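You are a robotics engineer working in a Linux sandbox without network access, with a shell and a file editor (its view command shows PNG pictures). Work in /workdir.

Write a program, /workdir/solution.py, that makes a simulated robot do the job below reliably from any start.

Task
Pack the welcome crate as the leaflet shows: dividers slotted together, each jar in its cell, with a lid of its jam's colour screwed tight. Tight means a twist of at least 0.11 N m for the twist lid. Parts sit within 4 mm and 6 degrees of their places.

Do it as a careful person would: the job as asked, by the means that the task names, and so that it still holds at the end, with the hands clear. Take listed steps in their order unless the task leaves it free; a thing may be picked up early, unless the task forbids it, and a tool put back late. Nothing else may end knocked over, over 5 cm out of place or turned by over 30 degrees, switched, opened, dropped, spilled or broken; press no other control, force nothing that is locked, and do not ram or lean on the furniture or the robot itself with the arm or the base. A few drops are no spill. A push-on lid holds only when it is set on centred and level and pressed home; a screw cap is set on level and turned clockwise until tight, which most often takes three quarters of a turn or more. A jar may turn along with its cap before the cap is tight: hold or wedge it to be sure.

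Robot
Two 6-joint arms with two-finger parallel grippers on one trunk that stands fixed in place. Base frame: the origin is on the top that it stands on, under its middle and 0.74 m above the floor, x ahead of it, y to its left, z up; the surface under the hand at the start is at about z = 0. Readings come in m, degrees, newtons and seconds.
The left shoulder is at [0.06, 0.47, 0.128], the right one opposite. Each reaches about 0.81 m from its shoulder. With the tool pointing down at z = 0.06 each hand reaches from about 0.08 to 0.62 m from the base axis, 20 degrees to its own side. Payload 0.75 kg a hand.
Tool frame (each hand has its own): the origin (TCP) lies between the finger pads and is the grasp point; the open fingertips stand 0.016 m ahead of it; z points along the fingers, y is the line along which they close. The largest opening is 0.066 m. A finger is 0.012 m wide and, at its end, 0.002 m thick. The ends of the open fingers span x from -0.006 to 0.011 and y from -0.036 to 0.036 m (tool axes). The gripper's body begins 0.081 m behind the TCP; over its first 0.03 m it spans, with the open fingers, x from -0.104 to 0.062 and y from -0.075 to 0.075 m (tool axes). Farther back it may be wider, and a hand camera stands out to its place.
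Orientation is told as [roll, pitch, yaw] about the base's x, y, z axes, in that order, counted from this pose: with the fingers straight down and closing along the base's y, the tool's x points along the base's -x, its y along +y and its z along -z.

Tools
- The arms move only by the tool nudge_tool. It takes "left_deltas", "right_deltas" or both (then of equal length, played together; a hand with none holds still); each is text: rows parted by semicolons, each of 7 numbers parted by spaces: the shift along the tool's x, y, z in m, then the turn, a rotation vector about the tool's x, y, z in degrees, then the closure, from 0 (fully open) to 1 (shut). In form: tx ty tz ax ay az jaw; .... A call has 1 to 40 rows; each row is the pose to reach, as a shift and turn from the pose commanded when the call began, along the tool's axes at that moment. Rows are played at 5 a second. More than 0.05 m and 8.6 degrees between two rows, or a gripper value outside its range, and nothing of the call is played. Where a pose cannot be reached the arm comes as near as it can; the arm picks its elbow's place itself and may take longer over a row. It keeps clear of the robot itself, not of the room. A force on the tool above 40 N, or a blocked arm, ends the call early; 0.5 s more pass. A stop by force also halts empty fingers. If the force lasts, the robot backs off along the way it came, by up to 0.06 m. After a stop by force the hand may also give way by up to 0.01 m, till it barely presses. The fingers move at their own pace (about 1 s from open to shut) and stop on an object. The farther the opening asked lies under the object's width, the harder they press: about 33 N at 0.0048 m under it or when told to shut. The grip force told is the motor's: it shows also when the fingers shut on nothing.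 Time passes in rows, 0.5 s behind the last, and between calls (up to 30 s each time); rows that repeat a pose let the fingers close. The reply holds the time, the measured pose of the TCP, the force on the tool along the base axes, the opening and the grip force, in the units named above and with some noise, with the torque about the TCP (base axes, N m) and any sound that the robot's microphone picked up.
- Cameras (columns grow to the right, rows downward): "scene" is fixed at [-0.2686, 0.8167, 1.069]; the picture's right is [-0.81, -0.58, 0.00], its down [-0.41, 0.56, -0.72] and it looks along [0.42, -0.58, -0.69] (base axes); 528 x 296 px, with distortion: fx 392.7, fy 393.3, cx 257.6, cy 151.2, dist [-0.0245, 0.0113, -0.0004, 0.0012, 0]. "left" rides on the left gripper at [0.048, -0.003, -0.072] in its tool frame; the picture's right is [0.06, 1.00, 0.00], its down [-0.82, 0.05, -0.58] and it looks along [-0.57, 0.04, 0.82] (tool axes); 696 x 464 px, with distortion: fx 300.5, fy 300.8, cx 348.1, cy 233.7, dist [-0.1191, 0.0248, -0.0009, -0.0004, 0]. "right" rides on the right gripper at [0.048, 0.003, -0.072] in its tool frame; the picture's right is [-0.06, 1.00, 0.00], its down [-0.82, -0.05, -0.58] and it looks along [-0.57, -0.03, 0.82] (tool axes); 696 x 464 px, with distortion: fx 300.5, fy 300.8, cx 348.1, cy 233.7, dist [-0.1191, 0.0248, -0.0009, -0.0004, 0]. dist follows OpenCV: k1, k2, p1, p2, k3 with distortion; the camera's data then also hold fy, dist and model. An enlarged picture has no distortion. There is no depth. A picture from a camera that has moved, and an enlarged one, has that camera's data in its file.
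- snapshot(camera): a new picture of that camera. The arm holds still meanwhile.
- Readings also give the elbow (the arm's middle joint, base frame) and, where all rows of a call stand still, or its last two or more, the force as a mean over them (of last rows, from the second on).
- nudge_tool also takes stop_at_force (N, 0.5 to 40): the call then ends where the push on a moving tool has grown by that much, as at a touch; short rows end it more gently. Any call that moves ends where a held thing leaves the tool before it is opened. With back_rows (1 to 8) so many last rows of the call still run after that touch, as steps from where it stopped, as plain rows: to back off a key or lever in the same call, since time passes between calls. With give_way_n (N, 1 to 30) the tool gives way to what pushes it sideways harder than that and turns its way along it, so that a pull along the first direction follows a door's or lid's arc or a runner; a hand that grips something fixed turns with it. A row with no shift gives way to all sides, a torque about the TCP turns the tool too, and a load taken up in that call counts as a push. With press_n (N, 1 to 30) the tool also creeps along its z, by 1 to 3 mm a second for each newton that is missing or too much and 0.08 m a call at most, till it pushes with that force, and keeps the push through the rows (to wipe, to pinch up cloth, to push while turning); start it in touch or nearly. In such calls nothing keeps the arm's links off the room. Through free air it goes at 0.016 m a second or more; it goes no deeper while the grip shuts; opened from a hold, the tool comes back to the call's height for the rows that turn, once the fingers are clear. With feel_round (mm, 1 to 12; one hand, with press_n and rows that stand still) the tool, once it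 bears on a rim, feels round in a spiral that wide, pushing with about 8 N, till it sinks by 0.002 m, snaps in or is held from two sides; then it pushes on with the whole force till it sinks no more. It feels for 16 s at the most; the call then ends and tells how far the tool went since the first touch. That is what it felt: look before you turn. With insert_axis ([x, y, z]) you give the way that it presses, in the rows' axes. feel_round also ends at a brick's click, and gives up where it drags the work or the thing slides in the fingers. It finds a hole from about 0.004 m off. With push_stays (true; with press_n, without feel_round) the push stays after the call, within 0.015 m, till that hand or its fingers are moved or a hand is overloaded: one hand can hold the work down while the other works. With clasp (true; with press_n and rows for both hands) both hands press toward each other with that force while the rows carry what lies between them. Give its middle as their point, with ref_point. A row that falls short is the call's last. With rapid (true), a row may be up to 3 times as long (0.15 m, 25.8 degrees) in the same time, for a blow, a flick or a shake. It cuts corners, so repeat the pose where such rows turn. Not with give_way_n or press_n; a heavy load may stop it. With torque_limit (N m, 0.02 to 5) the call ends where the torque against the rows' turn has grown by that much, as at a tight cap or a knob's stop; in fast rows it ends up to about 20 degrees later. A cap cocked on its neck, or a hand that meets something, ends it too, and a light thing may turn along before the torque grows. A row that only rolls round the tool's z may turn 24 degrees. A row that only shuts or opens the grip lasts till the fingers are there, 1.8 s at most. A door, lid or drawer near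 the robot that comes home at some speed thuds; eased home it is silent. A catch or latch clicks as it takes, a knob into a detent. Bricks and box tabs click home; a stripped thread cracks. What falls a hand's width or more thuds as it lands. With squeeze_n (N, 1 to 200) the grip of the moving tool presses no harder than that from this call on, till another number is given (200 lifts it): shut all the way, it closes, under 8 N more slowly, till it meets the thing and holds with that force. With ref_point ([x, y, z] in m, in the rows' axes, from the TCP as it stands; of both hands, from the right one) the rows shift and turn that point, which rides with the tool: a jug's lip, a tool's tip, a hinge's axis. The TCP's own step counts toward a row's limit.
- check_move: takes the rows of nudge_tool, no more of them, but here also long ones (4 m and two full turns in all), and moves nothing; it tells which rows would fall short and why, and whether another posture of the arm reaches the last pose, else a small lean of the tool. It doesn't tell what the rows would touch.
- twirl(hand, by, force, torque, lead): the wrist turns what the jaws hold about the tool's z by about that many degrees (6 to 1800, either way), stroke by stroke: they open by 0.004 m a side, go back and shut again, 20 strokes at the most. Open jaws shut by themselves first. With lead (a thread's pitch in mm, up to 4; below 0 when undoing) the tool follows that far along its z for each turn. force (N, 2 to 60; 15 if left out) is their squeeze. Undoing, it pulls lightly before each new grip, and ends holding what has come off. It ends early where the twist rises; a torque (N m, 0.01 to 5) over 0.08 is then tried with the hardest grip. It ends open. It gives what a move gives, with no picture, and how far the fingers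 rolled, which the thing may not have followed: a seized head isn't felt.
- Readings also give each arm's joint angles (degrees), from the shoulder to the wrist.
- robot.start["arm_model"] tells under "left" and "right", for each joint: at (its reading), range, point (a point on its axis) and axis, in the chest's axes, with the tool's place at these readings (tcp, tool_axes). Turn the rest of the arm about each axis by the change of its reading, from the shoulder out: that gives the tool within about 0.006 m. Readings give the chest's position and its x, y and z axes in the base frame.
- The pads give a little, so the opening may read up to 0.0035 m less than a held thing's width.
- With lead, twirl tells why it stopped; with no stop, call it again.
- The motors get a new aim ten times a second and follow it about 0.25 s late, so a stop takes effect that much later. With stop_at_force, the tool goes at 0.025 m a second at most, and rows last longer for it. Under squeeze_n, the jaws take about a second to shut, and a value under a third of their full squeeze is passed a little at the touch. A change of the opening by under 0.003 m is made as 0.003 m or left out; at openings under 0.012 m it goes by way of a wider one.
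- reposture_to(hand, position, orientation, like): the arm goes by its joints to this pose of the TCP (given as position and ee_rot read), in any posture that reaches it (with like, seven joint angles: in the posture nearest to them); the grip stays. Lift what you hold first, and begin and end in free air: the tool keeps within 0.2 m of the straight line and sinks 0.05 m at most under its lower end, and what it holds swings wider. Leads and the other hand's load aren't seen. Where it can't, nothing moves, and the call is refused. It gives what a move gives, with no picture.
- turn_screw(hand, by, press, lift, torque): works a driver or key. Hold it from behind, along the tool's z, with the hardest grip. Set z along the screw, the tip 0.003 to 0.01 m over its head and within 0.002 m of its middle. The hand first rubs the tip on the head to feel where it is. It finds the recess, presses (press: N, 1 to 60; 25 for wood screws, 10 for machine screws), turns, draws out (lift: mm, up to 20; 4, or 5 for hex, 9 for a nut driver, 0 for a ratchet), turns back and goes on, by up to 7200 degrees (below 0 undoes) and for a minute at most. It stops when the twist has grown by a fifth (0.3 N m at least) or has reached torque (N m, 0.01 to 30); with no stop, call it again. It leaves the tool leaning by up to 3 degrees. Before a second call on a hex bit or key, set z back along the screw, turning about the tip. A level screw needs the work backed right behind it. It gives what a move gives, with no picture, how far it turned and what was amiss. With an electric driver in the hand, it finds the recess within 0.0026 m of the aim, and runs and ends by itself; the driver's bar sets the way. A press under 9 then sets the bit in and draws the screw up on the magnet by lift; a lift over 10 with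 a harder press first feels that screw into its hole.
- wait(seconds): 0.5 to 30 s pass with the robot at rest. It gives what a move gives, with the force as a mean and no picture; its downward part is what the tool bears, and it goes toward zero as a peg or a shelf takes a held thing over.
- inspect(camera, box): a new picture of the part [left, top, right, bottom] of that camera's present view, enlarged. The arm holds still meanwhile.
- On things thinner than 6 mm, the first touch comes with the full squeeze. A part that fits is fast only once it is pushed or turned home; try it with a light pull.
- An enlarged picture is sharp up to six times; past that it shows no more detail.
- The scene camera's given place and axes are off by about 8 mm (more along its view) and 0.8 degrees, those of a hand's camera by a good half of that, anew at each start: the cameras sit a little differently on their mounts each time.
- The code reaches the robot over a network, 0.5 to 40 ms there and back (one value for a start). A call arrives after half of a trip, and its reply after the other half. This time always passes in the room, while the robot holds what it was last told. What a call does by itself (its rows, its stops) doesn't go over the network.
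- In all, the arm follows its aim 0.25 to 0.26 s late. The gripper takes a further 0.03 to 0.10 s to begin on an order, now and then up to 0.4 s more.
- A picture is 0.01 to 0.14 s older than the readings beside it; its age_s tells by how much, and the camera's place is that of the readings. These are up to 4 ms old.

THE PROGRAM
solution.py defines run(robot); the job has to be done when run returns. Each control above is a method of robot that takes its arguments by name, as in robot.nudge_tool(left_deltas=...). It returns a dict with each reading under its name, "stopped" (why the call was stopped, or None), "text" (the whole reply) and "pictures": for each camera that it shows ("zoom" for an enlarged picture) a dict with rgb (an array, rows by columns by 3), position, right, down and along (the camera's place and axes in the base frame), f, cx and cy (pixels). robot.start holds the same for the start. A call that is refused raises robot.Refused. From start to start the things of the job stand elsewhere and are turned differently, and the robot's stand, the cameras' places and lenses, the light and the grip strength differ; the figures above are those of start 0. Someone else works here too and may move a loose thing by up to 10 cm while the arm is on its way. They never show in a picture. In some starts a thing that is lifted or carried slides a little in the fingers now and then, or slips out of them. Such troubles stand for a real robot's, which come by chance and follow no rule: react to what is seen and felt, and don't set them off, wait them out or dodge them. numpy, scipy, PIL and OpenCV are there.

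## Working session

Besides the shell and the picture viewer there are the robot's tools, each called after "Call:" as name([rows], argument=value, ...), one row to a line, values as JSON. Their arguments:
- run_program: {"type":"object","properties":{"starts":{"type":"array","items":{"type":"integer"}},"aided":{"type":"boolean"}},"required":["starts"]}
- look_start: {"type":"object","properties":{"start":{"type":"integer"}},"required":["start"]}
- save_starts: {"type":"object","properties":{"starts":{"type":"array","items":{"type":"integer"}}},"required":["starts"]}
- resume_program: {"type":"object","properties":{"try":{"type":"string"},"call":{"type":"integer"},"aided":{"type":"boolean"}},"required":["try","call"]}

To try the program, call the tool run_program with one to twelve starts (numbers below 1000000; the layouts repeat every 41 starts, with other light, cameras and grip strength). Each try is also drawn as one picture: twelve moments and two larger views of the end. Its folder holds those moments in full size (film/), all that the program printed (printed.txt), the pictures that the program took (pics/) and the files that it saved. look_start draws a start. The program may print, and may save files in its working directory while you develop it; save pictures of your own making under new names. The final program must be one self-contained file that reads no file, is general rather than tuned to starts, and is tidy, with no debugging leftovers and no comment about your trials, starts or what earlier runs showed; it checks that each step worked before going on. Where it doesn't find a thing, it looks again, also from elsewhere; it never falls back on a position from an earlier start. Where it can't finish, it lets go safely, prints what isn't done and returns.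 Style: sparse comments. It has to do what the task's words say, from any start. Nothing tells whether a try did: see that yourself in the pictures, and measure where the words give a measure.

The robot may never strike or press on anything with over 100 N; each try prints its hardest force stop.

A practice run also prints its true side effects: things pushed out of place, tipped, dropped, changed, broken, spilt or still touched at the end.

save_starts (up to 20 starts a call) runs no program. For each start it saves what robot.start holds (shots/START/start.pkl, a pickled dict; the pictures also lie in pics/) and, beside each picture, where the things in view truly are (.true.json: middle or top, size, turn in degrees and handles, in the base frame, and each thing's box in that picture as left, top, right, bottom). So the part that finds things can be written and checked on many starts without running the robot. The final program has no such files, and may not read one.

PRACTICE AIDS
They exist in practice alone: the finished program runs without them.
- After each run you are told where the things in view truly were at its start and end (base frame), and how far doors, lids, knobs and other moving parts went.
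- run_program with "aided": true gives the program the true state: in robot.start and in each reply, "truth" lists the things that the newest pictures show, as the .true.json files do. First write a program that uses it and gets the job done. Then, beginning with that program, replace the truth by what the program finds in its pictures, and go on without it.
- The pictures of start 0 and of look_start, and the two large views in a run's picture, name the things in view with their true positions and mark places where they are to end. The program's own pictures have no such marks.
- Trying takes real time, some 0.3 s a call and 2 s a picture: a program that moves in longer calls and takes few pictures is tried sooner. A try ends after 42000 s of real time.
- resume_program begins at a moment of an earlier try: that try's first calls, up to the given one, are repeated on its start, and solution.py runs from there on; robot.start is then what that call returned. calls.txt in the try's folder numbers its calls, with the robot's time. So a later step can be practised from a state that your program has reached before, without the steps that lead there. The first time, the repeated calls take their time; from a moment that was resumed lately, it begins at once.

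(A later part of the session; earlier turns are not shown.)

```bash
cd /workdir; cat src/80_packer.py
```

```text
# ---------------------------------------------------------------- the job

ATTEMPTS, PLAY, SKEW = 10, 2.6 * MM, 3.3 * DEG


class Packer(Handler):
    """Goes through the leaflet's steps, and takes up again any that did not work."""

    def __init__(self, robot):
        super().__init__(robot)
        self.staged_at = self.loose_lid = self.just_screwed = self.unchecked = None
        self.unfound, self.centred = [], False

    def open_cells(self, kind, jam):
        return [cell for cell in CELLS[jam] if cell not in getattr(self.contents, kind + "s")]

    def missing(self):
        names = [kind for kind in ("crate", "rack")[:1 + bool(self.stock.holds)] if not self.world.of(kind)]
        held = self.hold and (self.hold.shape.kind, self.hold.shape.colour)
        for kind, jam in product(("jar", "lid"), JAMS):
            known = self.world.of(kind, jam) + self.world.of(f"tipped {kind}", jam)
            if len(known) + (held in ((kind, jam), (f"tipped {kind}", jam))) < len(self.open_cells(kind, jam)):
                names.append(f"{jam} {kind}")
        return names

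    def take_stock(self, needed):
        """Search for what is missing. A part that is needed only later does not hold up the job."""
        def wanted():
            return [name for name in self.missing() if name in ("crate", "rack", needed) or name not in self.unfound]

        self.search(wanted)
        self.unfound = self.missing()
        lacking = wanted()
        if lacking == [needed] and needed.endswith(" jar"):
            self.recount_jars(needed.split()[0])
        if lacking:
            raise Trouble("not found on the table: " + ", ".join(lacking))

    def recount_jars(self, jam):
        """A jar that is nowhere on the table may have dropped into its cell."""
        arm = min(self.free_arms(), key=lambda arm: norm(arm.shoulder - self.crate.place))
        arm.jaw = 0.0
        for choice in range(3):
            view, crate = self.overview(arm, self.crate, choice)
            for cell in self.open_cells("jar", jam):
                T = crate @ flat(*cell, 0, FLOOR)
                surface = view.pixels(apply(T, ring(8 * MM, 59 * MM)[0]))
                if view.likeness(jam, surface).mean() > 0.6 and in_cell(view, Jar(jam), T).agrees > 0.7:
                    self.contents.jars.append(cell)

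    def stage_crate(self):
        """Slide the crate to where the arms can work in it, unless it stands well enough."""
        crate = self.crate
        if self.staged_at is not None and norm(difference(crate.pose, self.staged_at) * [1, 1, 0, 0, 0, .1]) < 0.03:
            return
        if not self.contents.jars and len(self.contents.dividers) != 2:
            facings = np.array([crate.pose, crate.pose @ flat(0, 0, np.pi)])
            crate.pose = facings[self.staging_costs(facings).argmin()]
        plan = self.plan_drag()
        note("stage", crate.place, yaw_of(crate.pose) / DEG, self.staging_costs(crate.pose[None]), plan and (plan[0].arm.name, plan[1][:2, 3], yaw_of(plan[1]) / DEG, len(plan[2])))  #D
        if plan:
            grasp, goal, blockers = plan
            if blockers and self.hold:
                return
            for thing in blockers:
                self.take(thing, self.plan_round(thing))
                self.set_aside(self.arms, line(crate.pose, goal, 0.02))
            self.drag(grasp, goal)
        self.staged_at = crate.pose

    def pack_divider(self, place):
        if not self.hold:
            self.take_divider(place)
        self.unchecked = self.hold, self.insert_divider(place)
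        self.contents.dividers.append(place)

    def fetch(self, kind, jam):
        """Get a jar or lid into a hand that can bring it to a cell; that cell."""
        for turns in range(6):
            if self.hold:
                shape = self.hold.shape
                wanted = (shape.kind, shape.colour) == (kind, jam)
                cells = sorted(self.open_cells(kind, jam), key=lambda cell: cell != self.hold.cell)
                direct = wanted and (turns > 2 or not self.hold.relay)
                if direct and np.isfinite(self.delivery_cost(self.hold, shape, cells[0])):
                    return cells[0]
                self.set_aside(self.takers(cells[0]) if wanted else self.arms)
            if self.world.of("tipped jar"):
                self.take_tipped(self.only("tipped jar"))
                continue
            costs = self.pairing_costs(self.crate.pose[None], kind, jam)
            pairs = min(costs, key=lambda pairs: costs[pairs][0])
            thing, cell = max(pairs, key=lambda pair: self.world.things.index(pair[0]))
            self.take(thing, self.plan_round(thing, cell))
        raise Trouble(f"no hand can bring the {jam} {kind} to its cell")

    def pack_jar(self, jam):
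        cell = self.fetch("jar", jam)
        self.unchecked = self.hold, self.insert_jar(cell)
        self.contents.jars.append(cell)

    def pack_lid(self, jam):
        cell = self.fetch("lid", jam)
        grasp = self.hold
        self.just_screwed = grasp.arm, *self.screw_on(cell)
        self.loose_lid, self.unchecked = cell, (grasp, flat(*cell))
        self.contents.lids.append(cell)

    def tighten_lid(self):
        """Go on with the hand that set the lid on; if that fails, look again, with the hands in turn."""
        start, self.just_screwed = self.just_screwed, None
        if not start:
            arm = max(self.takers(self.loose_lid), key=lambda arm: arm in self.parked)
            start = arm, self.find_lid(arm, self.loose_lid), 180 * DEG
        if start[1] is not None:
            self.tighten(*start)
        self.loose_lid = None

    def check(self):
        """Look whether the part put in last sits in its place, and take it up again if not."""
        grasp, seat = self.unchecked
        shape = grasp.shape
        if shape.kind == "divider":
            seat = self.press_home(grasp, seat)
        grasp.arm.jaw = 0.0
        looks = (self.overview(grasp.arm, self.crate, choice) for choice in range(4))
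        sits = seat[2, 3] < FLOOR + LAG and any(sits_at(view, shape, crate @ seat) for view, crate in looks)
        if not sits and shape.kind == "divider":
            grasp.local, grasp.knocks = grasp.planned, grasp.knocks + 1
            self.lift(grasp, shape, self.grab(self.crate, grasp, "divider", seat), 0.075)
        self.unchecked = None
        if not sits:
            getattr(self.contents, shape.kind + "s").pop()
            self.room.forget(self.crate.place, 0.3, 30)
            raise Trouble(f"the {shape.kind} does not sit in its place")

    def centre_jars(self):
        """Tightening may have pushed jars aside. A skewed divider is pushed straight with a middle jar."""
        for _ in range(4):
            offsets, skews = self.measure_packing()
            goals = {cell: np.zeros(2) for cell, offset in offsets.items() if norm(offset) > PLAY}
            for side, skew in skews.items():
                if abs(skew) > SKEW:
                    goals[0, side * np.sign(skew) * PITCH / 2] = np.array([side * 1.2 * MM, 0])
            self.centred = not goals
            if self.centred:
                return
            for cell, goal in goals.items():
                self.slide_jar(cell, offsets[cell], goal)
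        raise Trouble("a jar or divider does not stay in its place")

    def steps(self):
        """What is left to do, in the leaflet's order."""
        steps = [("tightening the lid", self.tighten_lid)] * bool(self.loose_lid)
        steps += [("checking the last part", self.check)] * bool(self.unchecked)
        steps += [("long divider" if length == LONG else "short divider", self.pack_divider, place)
                  for length, place in DIVIDER_PLACES[len(self.contents.dividers):]]
        steps += [(f"{jam} jar", self.pack_jar, jam) for jam in JAMS for _ in self.open_cells("jar", jam)]
        steps += [(f"{jam} lid", self.pack_lid, jam) for jam in JAMS for _ in self.open_cells("lid", jam)]
        return steps + [("centring the jars", self.centre_jars)] * (not self.centred)

    def attempt(self, name, step, *arguments):
        try:
            step(*arguments)
            return True
        except (Trouble, ValueError, LookupError, cv2.error) as trouble:
            print(f"{name}: {trouble}")
            note("TROUBLE", name, trouble, "" if isinstance(trouble, Trouble) else traceback.format_exc())  #D
            self.staged_at = None
            if self.hold and not self.hold.arm.held_width:
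                self.room.forget(self.hold.arm.hand[:3, 3], 0.2, 30)
                self.hold = None
            return False

    def advance(self, name, step, *arguments):
        self.take_stock(name)
        if not self.unchecked:
            self.stage_crate()
        step(*arguments)

    def pack(self):
        failures, left = 0, len(self.steps())
        while self.steps() and failures < ATTEMPTS:
            name, *step = self.steps()[0]
            note("=====", name, "t", self.link.last["clock"]); self.unchecked or checkpoint(self)  #D
            failures += not self.attempt(name, self.advance, name, *step)
            if len(self.steps()) < left:
                note("done", true_crate())  #D
                failures, left, self.tried = 0, len(self.steps()), []

    def finish(self):
        """Put down what is still held, and take the hands away."""
        for _ in range(5):
            if self.hold:
                self.attempt("putting down", self.set_aside, self.arms)
        for arm in self.arms:
            self.attempt("parking", self.park, arm)


def run(robot):
    packer = Packer(robot)
    if any(packer.attempt("looking round", packer.survey) for _ in range(2)):
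        packer.pack()
    packer.finish()
    undone = [name for name, *_ in packer.steps()]
    print("Not done: " + ", ".join(undone) if undone else "The crate is packed.")
```

```bash
cd /workdir; cat src/70_handling.py | sed -n 1,330p
```

```text
# ---------------------------------------------------------------- taking and setting down

GRIP_WIDTH = {"jar": (38, 46), "tipped jar": (47, 55), "lid": (44, 51), "divider": (2, 8), "crate": (4, 10)}
RELEASE = {"jar": 0.054, "tipped jar": OPEN, "lid": 0.055, "divider": 0.022, "crate": 0.03}
IN_HAND = np.array([3 * MM, 1 * MM, 2.5 * MM, 1 * DEG, 3 * DEG, 1 * DEG])
IN_PLANE = np.array([15 * MM, 0.3 * MM, 15 * MM, 0.1 * DEG, 15 * DEG, 0.1 * DEG])
IN_GUIDES = np.array([1 * MM, 1 * MM, 0.5 * MM, 0.2 * DEG, 0.2 * DEG, 3 * DEG])
HELD_OUT = np.array([4 * MM, 4 * MM, 4 * MM, 1 * DEG, 1 * DEG, 1 * DEG])
IN_CELL = np.array([3 * MM, 3 * MM, 1 * MM, 0.3 * DEG, 0.3 * DEG, 1])
LAG, SLIDE, GUIDED = 3.5 * MM, 20 * MM, {"jar": 12 * MM, "divider": 24 * MM}
NEAR_SEAT = {"jar": (25 * MM, 25 * MM), "divider": (25 * MM, 8 * MM)}
SEEKING = np.array([(0, 0, 0), (0, 1, 0), (0, -1, 0), (1, 0, 0), (-1, 0, 0)]) * MM
SEATED_LID, THREAD = FLOOR + JAR_HEIGHT - 6 * MM, MM / (130 * DEG)
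TIGHT_TOP = FLOOR + JAR_HEIGHT + 3.5 * MM
JAR_TOP = np.r_[ring(JAR_RADIUS, 0.044)[0], ring(JAR_RADIUS, 0.054)[0], ring(LID_RADIUS, TIGHT_TOP)[0]]
SNUG, TIGHT = 0.06, ((3, 0.18), (6, 0.145), (9, 0.115))


class Handler(Planner):
    """The single moves of the job, each aimed by a fresh look."""

    def __init__(self, robot):
        super().__init__(robot)
        self.free_twist = dict.fromkeys(self.arms, 0.08)

    def lower(self, arm, poses):
        """Go down through the poses one by one; False where something holds the hand back."""
        for T in poses:
            for _ in range(2):
                if not arm.follow([T]):
                    return False
                note("  lower", difference(arm.hand, T)[:3] * 1e3, "Fz", arm.value("force")[2])  #D
                if arm.hand[2, 3] - T[2, 3] < LAG:
                    break
            else:
                return False
        return True

    def touch_down(self, arm):
        """Sink until what the hand holds bears on something."""
        for _ in range(3):
            before = arm.hand
            if not arm.press([before] * 2, 4) or before[2, 3] - arm.hand[2, 3] < 0.7 * MM:
                break

    def rub_in(self, arm, goal):
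        """Bear down lightly over goal and move from side to side; where the hand sinks, go on down."""
        level = raised(goal, arm.hand[2, 3] - goal[2, 3])
        for offset in SEEKING[1:] * 2:
            if not arm.follow([shifted(level, rz(yaw_and_swing(goal[:3, :3])[0]) @ offset)] * 2, -EZ * 5):
                return
            note("  rub", level[:3, :3].T @ difference(arm.hand, level)[:3] * 1e3, "F", arm.value("force"))  #D
            if level[2, 3] - arm.hand[2, 3] > 2.5 * MM:
                self.lower(arm, line(arm.hand, raised(arm.hand, goal[2, 3] - arm.hand[2, 3]), 0.008))
                return

    def withdraw(self, arm, height):
        arm.follow(arm.rising(arm.hand, height))

    def locate(self, arm, thing):
        """Look from where the hand is, and from above if that tells too little."""
        before, back = thing.pose, arm.hand
        view = self.picture(arm)
        found = self.measure(view, thing)
        if found is None or thing.sightings[-1].doubt[:2].max() > 1.2 * MM:
            if not thing.shape.period:
                thing.missed += 1
                if thing.missed > 2 or shows_gone(view, thing):
                    self.lose(thing)
                raise Trouble(f"the {thing.colour} {thing.kind} does not show where it was")
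            found = self.overview(arm, thing)[1]
            if apart(found, before) < 0.012:
                self.travel(arm, back)
        if norm(difference(found, before) * [1, 1, 0, 0, 0, 0.1]) > 0.012:
            raise Trouble(f"the {thing.kind} has been moved")
        thing.upturned = thing.kind == "lid" and shows_hollow(view, found)
        return found

    def grab(self, thing, grasp, kind, seat=np.eye(4)):
        """Close the fingers on a thing, or on its part at seat; the pose of what they hold."""
        arm, local = grasp.arm, seat @ grasp.local
        self.tried.append(thing.pose @ local)
        self.make_way_for(arm)
        arm.jaw = 1 - grasp.opening / OPEN
        self.travel(arm, arm.within_reach(backed(thing.pose @ local, 0.08)))
        arm.follow(line(arm.hand, backed(self.locate(arm, thing) @ local, 0.035)))
        T = self.locate(arm, thing)
        if self.lower(arm, [backed(T @ local, depth) for depth in (0.024, 0.012, 0)]):
            arm.settle(T @ local)
            arm.grip(0)
            note("grab", kind, arm.name, grasp.lean, difference(T @ local, arm.hand)[:3] * 1e3, "width %.1f" % (arm.width * 1e3))  #D
            if GRIP_WIDTH[kind][0] < arm.width / MM < GRIP_WIDTH[kind][1]:
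                return T @ seat
            arm.grip(grasp.opening)
        arm.follow(line(arm.hand, backed(arm.hand, 0.04)))
        raise Trouble(f"the fingers missed the {kind}")

    def lift(self, grasp, shape, T, height):
        arm = grasp.arm
        held = inverse(arm.hand) @ T
        held[1, 3] -= apply(held, grasp.point * [0, 0, 1])[1]
        grasp.shape, self.hold = shape, grasp
        arm.held_width, arm.load = arm.width, 1.8 * ("jar" in shape.kind)
        self.holding(held)
        arm.follow([arm.within_reach(P) for P in line(arm.hand, raised(arm.hand, height), 0.01)])
        if shape.kind == "lid":
            self.follow_lid(self.picture(arm))

    def holding(self, held):
        self.hold.local = inverse(held)
        self.hold.arm.carried = apply(held, bulk(self.hold.shape))

    def follow_lid(self, view):
        """Keep track of a held lid, which may shift in the fingers; whether the picture shows it."""
        for depth in (0, 5 * MM, -5 * MM):
            guess = raised(inverse(self.hold.local), depth)
            sighting = Sighting(view.moved_to(np.eye(4)), self.hold.shape, guess, IN_HAND, 3 * MM)
            d = difference(sighting.pose, inverse(self.hold.local)); note("in hand", "%.2f %.2f" % (sighting.agrees, sighting.seen), d[:3] * 1e3, d[3:] / DEG, "w %.1f" % (view.opening * 1e3), true_hold(self, view))  #D
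            if sighting.agrees > 0.55:
                self.holding(sighting.pose)
                return True
        return False

    def find_dropped_divider(self):
        """Look whether it has fallen back into its slot."""
        rack, slot = self.only("rack"), 1 - len(self.contents.dividers)
        single = Rack({slot: DIVIDER_PLACES[len(self.contents.dividers)][0]})
        for arm in sorted(self.arms, key=lambda arm: norm(arm.shoulder - rack.place)):
            for T in self.overview_poses(arm, rack)[:2]:
                arm.jaw = 0.0
                self.travel(arm, T)
                sighting = Sighting(self.picture(arm), single, rack.pose, NEARBY, 8 * MM)
                note("dropped", sighting.agrees, sighting.seen, rack.miss(sighting.pose) * [1e3, 1e3, 1e3, 57, 57, 57])  #D
                if sighting.agrees > 0.6 and apart(sighting.pose, rack.pose) < 0.015:
                    return self.stock.holds.update(single.holds)
        raise Trouble("a divider has been dropped")

    def take_divider(self, place):
        if len(self.stock.holds) + len(self.contents.dividers) < len(DIVIDER_PLACES):
            self.find_dropped_divider()
        slot = max(self.stock.holds)
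        shape, rack = Divider(self.stock.holds[slot]), self.only("rack")
        for grasp in self.divider_grasps(slot):
            T = rack.pose @ in_slot(slot) @ grasp.local
            if (self.placements(grasp, shape, self.crate.pose @ place, [self.crate], 0.07)
                    and self.allowed(grasp.arm, [backed(T, 0.06), T])):
                T = self.grab(rack, grasp, "divider", in_slot(slot))
                del self.stock.holds[slot]
                self.world.move(rack, rack.pose)
                return self.lift(grasp, shape, T, 0.05)
        raise Trouble("no hand can bring the divider to the crate")

    def take(self, thing, grasp):
        T = self.grab(thing, grasp, thing.kind)
        self.world.retire(thing)
        self.room.vacate(thing.place)
        self.lift(grasp, thing.shape, T, 0.025)
        if thing.upturned:
            self.turn_over()

    def turn_over(self):
        """Pass the held lid to the other hand, for it to be put down the other way up."""
        self.hold.relay = True
        offer, taker = self.plan_handover()
        arms = [self.hold.arm, taker.arm]
        for arm in arms:
            self.park(arm)
        try:
            if arms[0].follow(arms[0].sweep(arms[0].hand, offer)):
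                self.take_over(taker)
        finally:
            self.parked.clear()
            for arm in sorted(arms, key=lambda arm: arm.held_width):
                clear = backed(arm.hand, 0.04)
                arm.follow(line(arm.hand, clear, 0.01) + arm.sweep(clear, posture(arm, *PARK)))

    def take_over(self, grasp):
        giver, arm, shape = self.hold.arm, grasp.arm, self.hold.shape
        arm.jaw, T = 0.0, self.held_pose() @ TURNED_OVER
        far, near = backed(T @ grasp.local, 0.08), backed(T @ grasp.local, 0.025)
        arm.follow(arm.sweep(arm.hand, far) + line(far, near, 0.015))
        sighting = Sighting(self.picture(arm), shape, T, HELD_OUT, 8 * MM)
        note("held out %.2f %.2f" % (sighting.agrees, sighting.seen), difference(sighting.pose, T) * [1e3, 1e3, 1e3, 57, 57, 57], T[:3, 3], giver.q / DEG, arm.q / DEG)  #D
        T = sighting.pose if sighting.agrees > 0.55 else T
        for depth in (0.012, 0):
            arm.settle(backed(T @ grasp.local, depth), MM)
        arm.grip(0)
        note("taken over", difference(T @ grasp.local, arm.hand)[:3] * 1e3, "width %.1f" % (arm.width * 1e3), arm.value("force"))  #D
        if not GRIP_WIDTH["lid"][0] < arm.width / MM < GRIP_WIDTH["lid"][1]:
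            arm.grip(OPEN)
            raise Trouble("the other hand missed the lid")
        giver.empty()
        giver.grip(OPEN)
        grasp.relay = True
        self.lift(grasp, shape, T, 0)

    def take_tipped(self, thing):
        grasp = self.tipped_grasp(thing)
        self.take(thing, grasp)
        if grasp.lean:
            grasp.shape, grasp.local = Jar(thing.colour), inverse(TippedJar.upright) @ grasp.local

    def let_go(self, height=0.03):
        arm = self.hold.arm
        arm.empty()
        arm.grip(max(RELEASE[self.hold.shape.kind], arm.width + 7.5 * MM))
        self.hold = None
        self.withdraw(arm, height)

    def held_pose(self):
        return self.hold.arm.hand @ inverse(self.hold.local)

    def rests_at(self, height):
        """The held thing bears on something this high, which tells how deep it lies in the fingers."""
        excess = self.held_pose()[2, 3] - height
        note("rests", excess * 1e3)  #D
        if abs(excess) < SLIDE:
            self.holding(inverse(self.hold.arm.hand) @ raised(self.held_pose(), -excess))

    def set_aside(self, takers, crate_way=()):
        """Stand the held thing on a free spot of the table."""
        hold, arm = self.hold, self.hold.arm
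        for arms in (takers, self.arms):
            T = self.spare_place(hold, hold.shape, arms, crate_way=crate_way)[0]
            if T is not None:
                break
        else:
            raise Trouble(f"there is no room to put the {hold.shape.kind} down")
        self.room.forget(T[:3, 3], 0.04, 1)
        T = self.placement(hold, hold.shape, T, (), 0.025)
        self.travel(arm, raised(T @ hold.local, 0.025))
        if hold.shape.kind == "lid":
            self.follow_lid(self.picture(arm))
        self.lower(arm, [raised(T @ hold.local, height) for height in (0.016, 0.008, 0.002)])
        self.touch_down(arm)
        if self.held_pose()[2, 3] > 8 * MM:
            raise Trouble("something is in the way on the table")
        self.world.things.append(Thing(hold.shape, self.held_pose()))
        self.let_go()

    def drag(self, grasp, goal):
        """Slide the crate over the table by one of its walls."""
        arm, crate = grasp.arm, self.crate
        T = self.grab(crate, grasp, "crate")
        local = inverse(T) @ arm.hand
        if arm.follow([P @ local for P in line(T, goal, 0.008)]):
            arm.settle(goal @ local, 2 * MM, 2 * MM)
        T = arm.hand @ inverse(local)
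        self.room.vacate(crate.place, 0.11)
        self.world.move(crate, flat(*T[:2, 3], yaw_of(T)))
        arm.grip(RELEASE["crate"])
        self.withdraw(arm, 0.04)
        arm.jaw = 0.0
        self.overview(arm, crate)

    def hover(self, place, rise, height):
        """Bring the held thing over its place in the crate; that place, as seen from there."""
        hold, arm, crate = self.hold, self.hold.arm, self.crate
        local = inverse(crate.pose) @ self.placement(hold, hold.shape, crate.pose @ place, [crate], rise)
        self.tried.append(crate.pose @ local @ hold.local)
        self.travel(arm, arm.within_reach(raised(self.tried[-1], height)))
        return self.locate(arm, crate) @ local

    def guided(self):
        """Whether the held thing is so deep in the crate that it can be let go."""
        return self.held_pose()[2, 3] < FLOOR + GUIDED[self.hold.shape.kind]

    def confirm_seat(self, place):
        """Let go if the held thing has reached its place."""
        hold, arm, crate = self.hold, self.hold.arm, self.crate
        if self.guided():
            self.touch_down(arm)
            view = self.picture(arm)
            self.world.move(crate, crate.pose)
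            found = self.measure(view, crate)
            seat = inverse(crate.pose if found is None else found) @ self.held_pose()
            note("seat", (seat - place)[:3, 3] * 1e3, "F", arm.value("force"))  #D
            if (abs(apply(inverse(place), seat[:3, 3])[:2]) < NEAR_SEAT[hold.shape.kind]).all():
                return self.let_go(0.05)
        hold.knocks += 1
        self.withdraw(arm, 0.08 - self.held_pose()[2, 3])
        raise Trouble(f"the {hold.shape.kind} did not go home")

    def level_divider(self, place):
        """Stand the held divider on a wall: that sets it level and tells how deep it hangs."""
        hold, arm = self.hold, self.hold.arm
        for side in (1, -1):
            rim = pose(np.r_[side * place[:2, 1] * (CRATE_HALF - WALL / 2), CRATE_HEIGHT], place[:3, :3])
            if self.placements(hold, hold.shape, self.crate.pose @ rim, [self.crate], 0.03):
                T = self.hover(rim, 0.03, 0.035) @ hold.local
                self.lower(arm, [raised(T, height * MM) for height in (22, 14, 7, 2)])
                self.touch_down(arm)
                self.rests_at(CRATE_HEIGHT)
                return self.withdraw(arm, 0.03)

    def show_divider(self):
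        """Hold the divider up to the other hand's camera, to see how it lies in the fingers."""
        hold, arm, viewer = self.hold, self.hold.arm, self.free_arms()[0]
        self.travel(arm, self.placement(hold, hold.shape, flat(0.3, 0, 0, 0.13), (), 0) @ hold.local)
        self.parked.discard(viewer)
        viewer.jaw = 0.0
        self.go(viewer, pose((0.3, 0.2 * arm.side, 0.2), hand_down(-arm.side * np.pi / 2, 20 * DEG)))
        view, T = self.picture(viewer), arm.hand @ inverse(hold.planned)
        clear = view.fill(view.open.copy(), apply(arm.hand, finger_sections(0.012).reshape(-1, 3)), 0)
        starts = [T @ pose(hold.point, ry(pitch * DEG)) @ pose(np.array([x, 0, z]) * MM - hold.point)
                  for x, z, pitch in product((-5, 5), (-3, -12), range(-18, 19, 9))]
        best = max((Sighting(view, hold.shape, T, IN_PLANE, 8 * MM, start, clear) for start in starts),
                   key=lambda sighting: sighting.agrees)
        d = difference(best.pose, T); note("shown", best.agrees, best.seen, d[:3] * 1e3, d[4] / DEG, best.doubt[[0, 2]] * 1e3, "TRUE", [(np.subtract(t["centre"], apply(best.pose, EZ * 0.019)) * 1e3, t["tilt"], tilt_of(best.pose) / DEG) for t in truth("divider") if t["centre"][2] > 0.08])  #D
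        if best.agrees > 0.6:
            self.holding(inverse(arm.hand) @ best.pose)

    def insert_divider(self, place):
        """Dip one end in, bring it against the wall, level the divider and slide it down."""
        hold, arm = self.hold, self.hold.arm
        if hold.knocks:
            self.level_divider(place)
            self.show_divider()
        aside = self.crate.pose[:3, :3] @ place[:3, :3] @ SEEKING[max(hold.knocks - 1, 0) % len(SEEKING)] * 2
        seat = shifted(self.hover(place, 0.07, 0.075), aside)

        def at(x, low, high, side):
            slope = ry(side * np.arcsin((high - low) * MM / hold.shape.length))
            return seat @ pose((side * x * MM, 0, (low + high) / 2 * MM - FLOOR), slope) @ hold.local

        dip = hold.shape.length / MM / 10
        side = max((1, -1), key=lambda side: arm.margin(at(-4, 56, 56 + dip, side)))
        first, *entry = [at(*step, side) for step in (
```

```bash
cd /workdir; cat src/60_worker.py; cat dev/z5.py dev/z6.py dev/r8.py dev/r7.py
```

```text
# ---------------------------------------------------------------- moving and looking

TRAVEL_HEIGHT, OVERVIEW_HEIGHT = 0.175, 0.2
# Postures of the right arm, mirrored for the left: heading, reach, roll, lean, height.
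PARK = (10, .28, 0, 0, .26)
SURVEY = ((10, .25, -110, 0, .28), (20, .33, -45, 12, .3), (45, .36, 0, 8, .3), (60, .36, 35, 0, .26),
          (45, .38, 80, 0, .3), (45, .3, 150, 0, .3))
SEARCH = list(product(range(-45, 91, 15), (.24, .36, .48), range(-150, 151, 50), (0, 18), (.25,)))


def posture(arm, heading, reach, roll, lean, height):
    place = arm.shoulder * [1, 1, 0] + rz(arm.side * heading * DEG) @ [reach, 0, height]
    return pose(place, hand_down(arm.side * (heading + roll) * DEG, lean * DEG))


def shows_gone(view, thing):
    spots = apply(thing.pose, ring(0.012, thing.shape.level, 12)[0])
    return view.shows(spots, view.clear).all() and view.likeness("table", view.pixels(spots)).min() > 0.8


class Worker:
    """Moves one hand at a time over the table and keeps track of what its camera sees."""

    def __init__(self, robot):
        self.link = Link(robot)
        self.arms = [Arm(self.link, name) for name in ("left", "right")]
        self.world = World(self.arms)
        self.room = Room(self.world)
        self.contents, self.stock = Crate(), Rack({1: LONG, 0: SHORT, -1: SHORT})
        self.parked = set()
        self.sample_view = {arm: View(robot.start["pictures"][arm.name], arm) for arm in self.arms}

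    @property
    def crate(self):
        return self.only("crate")

    def only(self, kind):
        if not self.world.of(kind):
            raise Trouble(f"the {kind} is not in sight")
        return self.world.of(kind)[0]

    def shapes(self):
        shapes = [self.contents] + [kind(jam) for kind in (Jar, Lid) for jam in JAMS]
        return shapes + [self.stock] * bool(self.stock.holds)

    def gap(self, poses, points, ignore=()):
        return self.room.gaps(np.concatenate([apply(T, points) for T in poses]), ignore).min()

    def route(self, arm, goal):
        """A way to goal: up, across clear of everything, and down."""
        start = arm.hand
        if apart(start, goal) < 0.012 and norm(difference(goal, start)[3:]) < 8 * DEG:
            return line(start, goal)
        up, down = (arm.rising(T, TRAVEL_HEIGHT - T[2, 3]) for T in (start, goal))
        first, last = up[-1], down[-1]
        points = np.r_[hand_points(arm.width), arm.carried]

        def inner(T):
            place = arm.shoulder * [1, 1, 0] + rz(arm.heading(T[:3, 3])) @ [0.3, 0, 0.22]
            return pose(place, T[:3, :3] if arm.held_width else hand_down(yaw_and_swing(T[:3, :3])[0]))

        needed = min(0.025, self.gap([first, last], points) - 2 * MM)
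        for stops in ([first, last], [first, inner(first), last], [first, inner(last), last],
                      [first, inner(first), inner(last), last]):
            across = [arm.within_reach(T) for a, b in zip(stops, stops[1:]) for T in arm.arc(a, b)]
            if min(map(arm.margin, across)) > -DEG and self.gap(across, points) > needed:
                break
        return up + across + down[-2::-1] + [goal]

    def swing(self, arm):
        """The lean that the hand has to keep for its load to stay upright."""
        return turn(yaw_and_swing(arm.hand[:3, :3])[1]) if arm.held_width else np.eye(3)

    def free_arms(self):
        return [arm for arm in self.arms if not arm.held_width]

    def make_way_for(self, arm):
        for other in self.arms:
            if other is not arm:
                self.park(other)

    def travel(self, arm, goal):
        self.make_way_for(arm)
        self.parked.discard(arm)
        self.go(arm, goal)

    def go(self, arm, goal):
        for _ in range(3):
            if arm.adrift:
                arm.follow(arm.rising(arm.hand, 0.16 - arm.hand[2, 3]))
                arm.resync()
            if arm.follow(self.route(arm, goal)) and norm(difference(goal, arm.hand)[:3]) < 0.012:
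                return
            arm.adrift = True
        raise Trouble(f"the {arm.name} arm could not get to {np.round(goal[:3, 3], 2)}")

    def park(self, arm):
        if arm not in self.parked:
            T = posture(arm, *PARK)
            self.go(arm, pose(T[:3, 3], rz(yaw_of(T @ pose(R=DOWN))) @ self.swing(arm) @ DOWN))
            arm.resync()
            self.parked.add(arm)

    def picture(self, arm):
        """A picture taken with the arm at rest."""
        for _ in range(4):
            before = arm.hand
            self.link.call("wait", seconds=0.5)
            if norm(difference(arm.hand, before) * [1, 1, 1, .2, .2, .2]) < 0.5 * MM:
                break
        return View(self.link.call("snapshot", camera=arm.name)["pictures"][arm.name], arm)

    def survey(self):
        views = []
        for arm in self.arms:
            arm.resync()
            self.park(arm)
        for arm in self.arms:
            for entry in SURVEY:
                self.travel(arm, posture(arm, *entry))
                views.append(self.picture(arm))
            if not self.world.see_fingers(arm, views[-len(SURVEY):]):
                print(f"The {arm.name} camera shows its fingers badly.")
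        self.world.adjust()
        for gate, rounds in ((0.065, 5), (0.025, 4)):
            self.world.things, self.world.slopes = [], {}
            for view in views:
                view.refresh()
                for sighting in sight_all(view, self.shapes()):
                    self.world.add(sighting, gate)
            self.world.adjust(rounds)
        self.world.drop_doubles()
        for view in views:
            view.refresh()
            self.room.take_in(view)
        self.room.find_leaflet()
        note("leaflet", self.room.leaflet_score, self.room.leaflet is not None and self.room.leaflet[:2, 3], [a.calibration[TILT] / DEG for a in self.arms])  #D

    def search(self, missing):
        """Look where the table is least known, until nothing is missing."""
        for number in range(24):
            if not missing():
                return
            if number == 12:
                self.room.forget(np.zeros(2), np.inf, 1)
            worth = cv2.blur(self.room.worth_a_look(), (3, 3))[::3, ::3]
            wanted = worth.max(-1) > worth.max() / 1000
            spots, worth = GRID[::3, ::3][wanted] + EZ * 0.02, worth[wanted]
            options = []
            for arm, entry in product(self.free_arms(), SEARCH) if len(spots) else ():
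                T = posture(arm, *entry)
                if arm.margin(T) > 3 * DEG:
                    view = self.sample_view[arm].moved_to(T)
                    shown = view.shows(spots) & in_range(view, spots, *WELL_SEEN)
                    options.append((worth[shown, quarter_seen_from(view, spots[shown])].sum(), arm, T))
            for _, arm, T in sorted(options, key=lambda option: -option[0]):
                if self.gap([T], hand_points(OPEN)) > 0.04:
                    arm.jaw = 0.0
                    self.travel(arm, T)
                    self.notice(self.picture(arm), missing())
                    note("search", arm.name, T[:3, 3], _)  #D
                    break

    def notice(self, view, missing):
        """Take in the things that the picture shows, and forget those that are gone."""
        self.room.take_in(view)
        shapes = [shape for shape in self.shapes() if not shape.period or shape.kind in missing]
        shapes += [TippedJar(jam) for jam in JAMS if f"{jam} jar" in missing]
        for sighting in sight_all(view, shapes):
            middle = apply(sighting.pose, EZ * sighting.shape.level)
            others = self.world.of("crate") + self.world.of("jar") * isinstance(sighting.shape, TippedJar)
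            if (view.shows([middle], view.clear)[0] and self.room.from_leaflet(middle * [1, 1, 0]) > -0.01
                    and all(from_thing(middle * [1, 1, 0], other) > 0 for other in others)):
                self.world.add(sighting, 0.015)
        for thing in self.world.of("jar") + self.world.of("lid"):
            if in_range(view, thing.place, *WELL_SEEN) and shows_gone(view, thing):
                self.lose(thing)
        self.world.drop_doubles()
        self.world.adjust(1)

    def lose(self, thing):
        note("LOST", thing.kind, thing.colour, thing.place)  #D
        self.world.retire(thing)
        self.room.forget(thing.place, 0.15, 30)

    def unhidden(self, view, thing):
        """The part of the picture in which nothing known stands before the thing."""
        mask = view.clear.copy()
        jars = [t.pose for t in self.world.of("jar") if t is not thing]
        if thing.kind == "crate":
            jars += [thing.pose @ flat(*cell, 0, FLOOR) for cell in self.contents.jars]
        for T in jars if thing.shape.period else ():
            outline = apply(T, np.r_[ring(0.029, 0.04, 16)[0], ring(0.029, 0.07, 16)[0]])
            if ((outline - view.eye) @ view.camera[:3, 2]).min() > 0.02:
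                view.fill(mask, outline, 0)
        return mask

    def measure(self, view, thing, guess=None):
        """Where the picture shows a known thing, or None."""
        guess = thing.pose if guess is None else guess
        clear = self.unhidden(view, thing)
        sighting = Sighting(view, thing.shape, guess, NEARBY, 9 * MM, clear=clear)
        if sighting.agrees < thing.shape.agreement:
            note("poor fit", thing.kind, sighting.agrees, sighting.seen)  #D
            others = [t for t in self.world.of(thing.kind) if t is not thing]
            found = [s.pose for s in sight(view, thing.shape) if apart(s.pose, guess) < 0.14
                     and all(apart(s.pose, t.pose) > 0.02 for t in others)]
            if not found:
                return None
            guess = thing.like(min(found, key=lambda T: apart(T, guess)))
            sighting = Sighting(view, thing.shape, guess, NEARBY, 4 * MM, clear=clear)
            if sighting.agrees < thing.shape.agreement:
                return None
        miss = thing.miss(sighting.pose)
        note("measure", thing.kind, "%.2f %.2f" % (sighting.agrees, sighting.seen), miss[:3] * 1e3, miss[5] / DEG, "doubt", sighting.doubt[[0, 1, 5]] * [1e3, 1e3, 57])  #D
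        if norm(miss[:2]) > 5 * MM or abs(miss[5]) > 2 * DEG:
            self.world.move(thing, thing.like(sighting.pose))
        thing.sightings.append(sighting)
        self.world.adjust(1)
        view.refresh()
        return thing.like(view.camera @ sighting.relative)

    def overview_poses(self, arm, thing, back=0.0):
        """Poses that put a whole end or side of the thing at the top of the picture, best first."""
        options = []
        for quarter in range(4):
            yaw = yaw_of(thing.pose) + quarter * np.pi / 2
            R = rz(yaw) @ self.swing(arm) @ DOWN
            edge = thing.place - rz(yaw)[:, 0] * thing.shape.high[quarter % 2] + EZ * thing.shape.level
            spot = edge - R @ [0.042 - back, 0, 0]
            wanted = pose(spot + R[:, 2] * (OVERVIEW_HEIGHT - spot[2]) / R[2, 2], R)
            T = arm.within_reach(wanted)
            if arm.margin(T) > 0 and self.gap([T], np.r_[hand_points(arm.width), arm.carried]) > 0.02:
                options.append((apart(T, wanted) * 25 + abs(arm.joints_for(T)[5]) / 2 - quarter % 2, T))
        return [T for _, T in sorted(options, key=lambda option: option[0])]

    def overview(self, arm, thing, choice=0):
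        """Look at the whole thing from above: the picture and where it shows the thing."""
        for _ in range(2):
            before, poses = thing.pose, self.overview_poses(arm, thing)
            for T in (poses[choice:] + poses[:choice])[:3]:
                self.travel(arm, T)
                view = self.picture(arm)
                found = self.measure(view, thing)
                if found is not None:
                    break
            else:
                self.lose(thing)
                raise Trouble(f"the {thing.kind} is no longer where it was")
            if apart(found, before) < 0.03:
                break
        return view, found
from z4 import *
import time
def jar_likeness(views, jam, middles, tilts):
    """How well the pictures show a jar at each of these poses: a light rim, with jam below it."""
    rings = np.concatenate([ring(r * MM, (z - 33) * MM, 12)[0] for r, z in ((20, 64), (10, 57), (27, 66), (19, 42))])
    points = middles[:, None] + rings @ Rotation.from_rotvec(-tilts).as_matrix()
    total, count = 0, 12
    for view in views:
        pixels = view.pixels(points)
        shown = (view.at(view.clear, pixels) > 0).reshape(-1, 4, 12).all(1)
        rim, inside, beyond, _ = np.split(view.contrast("rim", pixels), 4, 1)
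        body = view.likeness(jam, pixels[:, 36:])
        total = total + (np.array([ramp(inside - rim, 30, 60), ramp(beyond - rim, 15, 30), body]) * shown).sum(-1)
        count = count + shown.sum(-1)
    return (total / count).prod(0)


def fallen_jar(views, jam, cell):
    """The likeliest pose of a jar that stands or lies in the cell at this pose, after its score."""
    random = np.random.default_rng(0)
    best, spread = np.r_[apply(cell, EZ * 0.05), 0, 0, 0][None], np.array([7 * MM, 7 * MM, 8 * MM, 0.7, 0.7, 0])
    for count in [4000] + [600] * 8:
        tries = np.r_[best, np.resize(best, (count, 6)) + random.normal(size=(count, 6)) * spread]
        scores = jar_likeness(views, jam, tries[:, :3], tries[:, 3:])
        best, spread = tries[np.argsort(-scores)[:20]], np.minimum(spread * 0.7, 0.15)
    return scores.max(), pose(best[0, :3], turn(best[0, 3:])) @ pose(-EZ * JAR_HEIGHT / 2)
if __name__=='__main__':
  for f,jam,C,views,tr in samples():
    t=min((t for t in tr if jam in t['name']),key=lambda t:norm(np.array(t['centre'][:2])-C[:2,3]))
    t0=time.time()
    R=sorted((fallen_jar(views,jam,C@flat(*c)) for c in sum(CELLS.values(),[])),key=lambda r:-r[0])
    T=R[0][1]
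    print(f[14:],np.array([r[0] for r in R]),(apply(T,EZ*.033)-t['centre'])*1e3,'%.0f'%(np.arccos(T[2,2])/DEG),t['tilt'],'az %.0f'%(np.arctan2(*(C[:3,:3].T@T[:3,2])[1::-1])/DEG),'%.1fs'%(time.time()-t0))
from z5 import *
ims=[]
LYING=np.array([6*MM]*3+[12*DEG]*3)
for f,jam,C,views,tr in samples():
    t=min((t for t in tr if jam in t['name']),key=lambda t:norm(np.array(t['centre'][:2])-C[:2,3]))
    c=[x for x in tr if x['name'].endswith('crate')][0]; tc=np.array(t['centre'])-np.r_[c['centre'][:2],0]+C[:3,3]
    sc,T=max((fallen_jar(views,jam,C@flat(*c)) for c in sum(CELLS.values(),[])),key=lambda r:r[0])
    print(f[14:],(apply(T,EZ*.033)-tc)*1e3,'%.0f'%(np.arccos(T[2,2])/DEG),t['tilt'])
    row=[]
    for v in views:
        e=apply(inverse(T),v.eye)-EZ*.066; ang=np.arccos(unit(e)[2])/DEG
        s=Sighting(v,Jar(jam),T,LYING,4*MM)
        if s.agrees>.5: print('     ang %.0f agr %.2f seen %.2f'%(ang,s.agrees,s.seen),(apply(s.pose,EZ*.033)-tc)*1e3,'%.0f'%(np.arccos(s.pose[2,2])/DEG),'neck moved',norm(apply(s.pose,EZ*.061)-apply(T,EZ*.061))*1e3//.1/10,s.doubt[:3]*1e3)
        row.append(zoomed(v,tc,50,1.6,[(apply(T,ring(.02,.064,24)[0]),(255,0,0)),(apply(T,ring(.026,.01,16)[0]),(0,255,255))]))
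    ims+=row+[row[0]*0]*(9-len(row))
mont(ims,9,'/workdir/view/m.png')
def drop(w, jam, x, y):
    thing = min(w.world.of("jar", jam), key=lambda t: norm(t.place - w.crate.place))
    w.take(thing, w.plan_round(thing))
    h = w.hold; arm = h.arm
    T = w.placement(h, h.shape, w.crate.pose @ flat(x, y, 0, 0.1), [w.crate], 0) @ h.local
    w.travel(arm, T); arm.empty(); w.hold = None; arm.grip(OPEN)
    w.room.forget(arm.hand[:3, 3], 0.2, 30)
def run(robot):
    w = Packer(robot); w.survey()
    rng = np.random.default_rng(int(robot.start['pictures']['left']['rgb'].sum()))
    while "divider" in w.steps()[0][0] or w.unchecked:
        name, *step = w.steps()[0]; w.attempt(name, w.advance, name, *step)
    checkpoint(w)
    for k, jam in zip(rng.permutation(3), JAMS):
        try:
            drop(w, jam, (k - 1) * 0.066 + rng.uniform(-.022, .022), rng.uniform(-.06, .06))
            views = [w.overview(w.arms[0], w.crate)[0]]
            for arm in w.arms:
                for T in w.overview_poses(arm, w.crate, 0.08):
                    w.travel(arm, T); views.append(w.picture(arm))
            data = [dict(picture={**v.picture, 'rgb': cv2.imencode('.png', v.rgb)[1]}, camera=v.camera, open=np.packbits(v.open)) for v in views]
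            pickle.dump((jam, w.crate.pose, data, truth()), open(f'drop_{jam}.pkl', 'wb'))
            print(jam, true_crate())
        except Trouble as e:
            print(jam, e)
def run(robot):
    robot.start['pictures'] = {c: robot.snapshot(camera=c)['pictures'][c] for c in ('left', 'right')}
    w = Packer(robot)
    w.contents.dividers = [p for _, p in DIVIDER_PLACES]; w.stock.holds.clear()
    w.contents.jars = list(CELLS["damson"])
    w.survey(); w.search(lambda: [n for n in w.missing() if n == "crate"])
    view, crate = w.overview(w.arms[0], w.crate)
    if not any(sits_at(view, Jar("damson"), crate @ flat(*c, 0, FLOOR)) for c in CELLS["damson"]):
        w.crate.pose = w.crate.pose @ flat(0, 0, np.pi)
    w.pack(); w.finish()
    print([n for n, *_ in w.steps()], true_crate())
```

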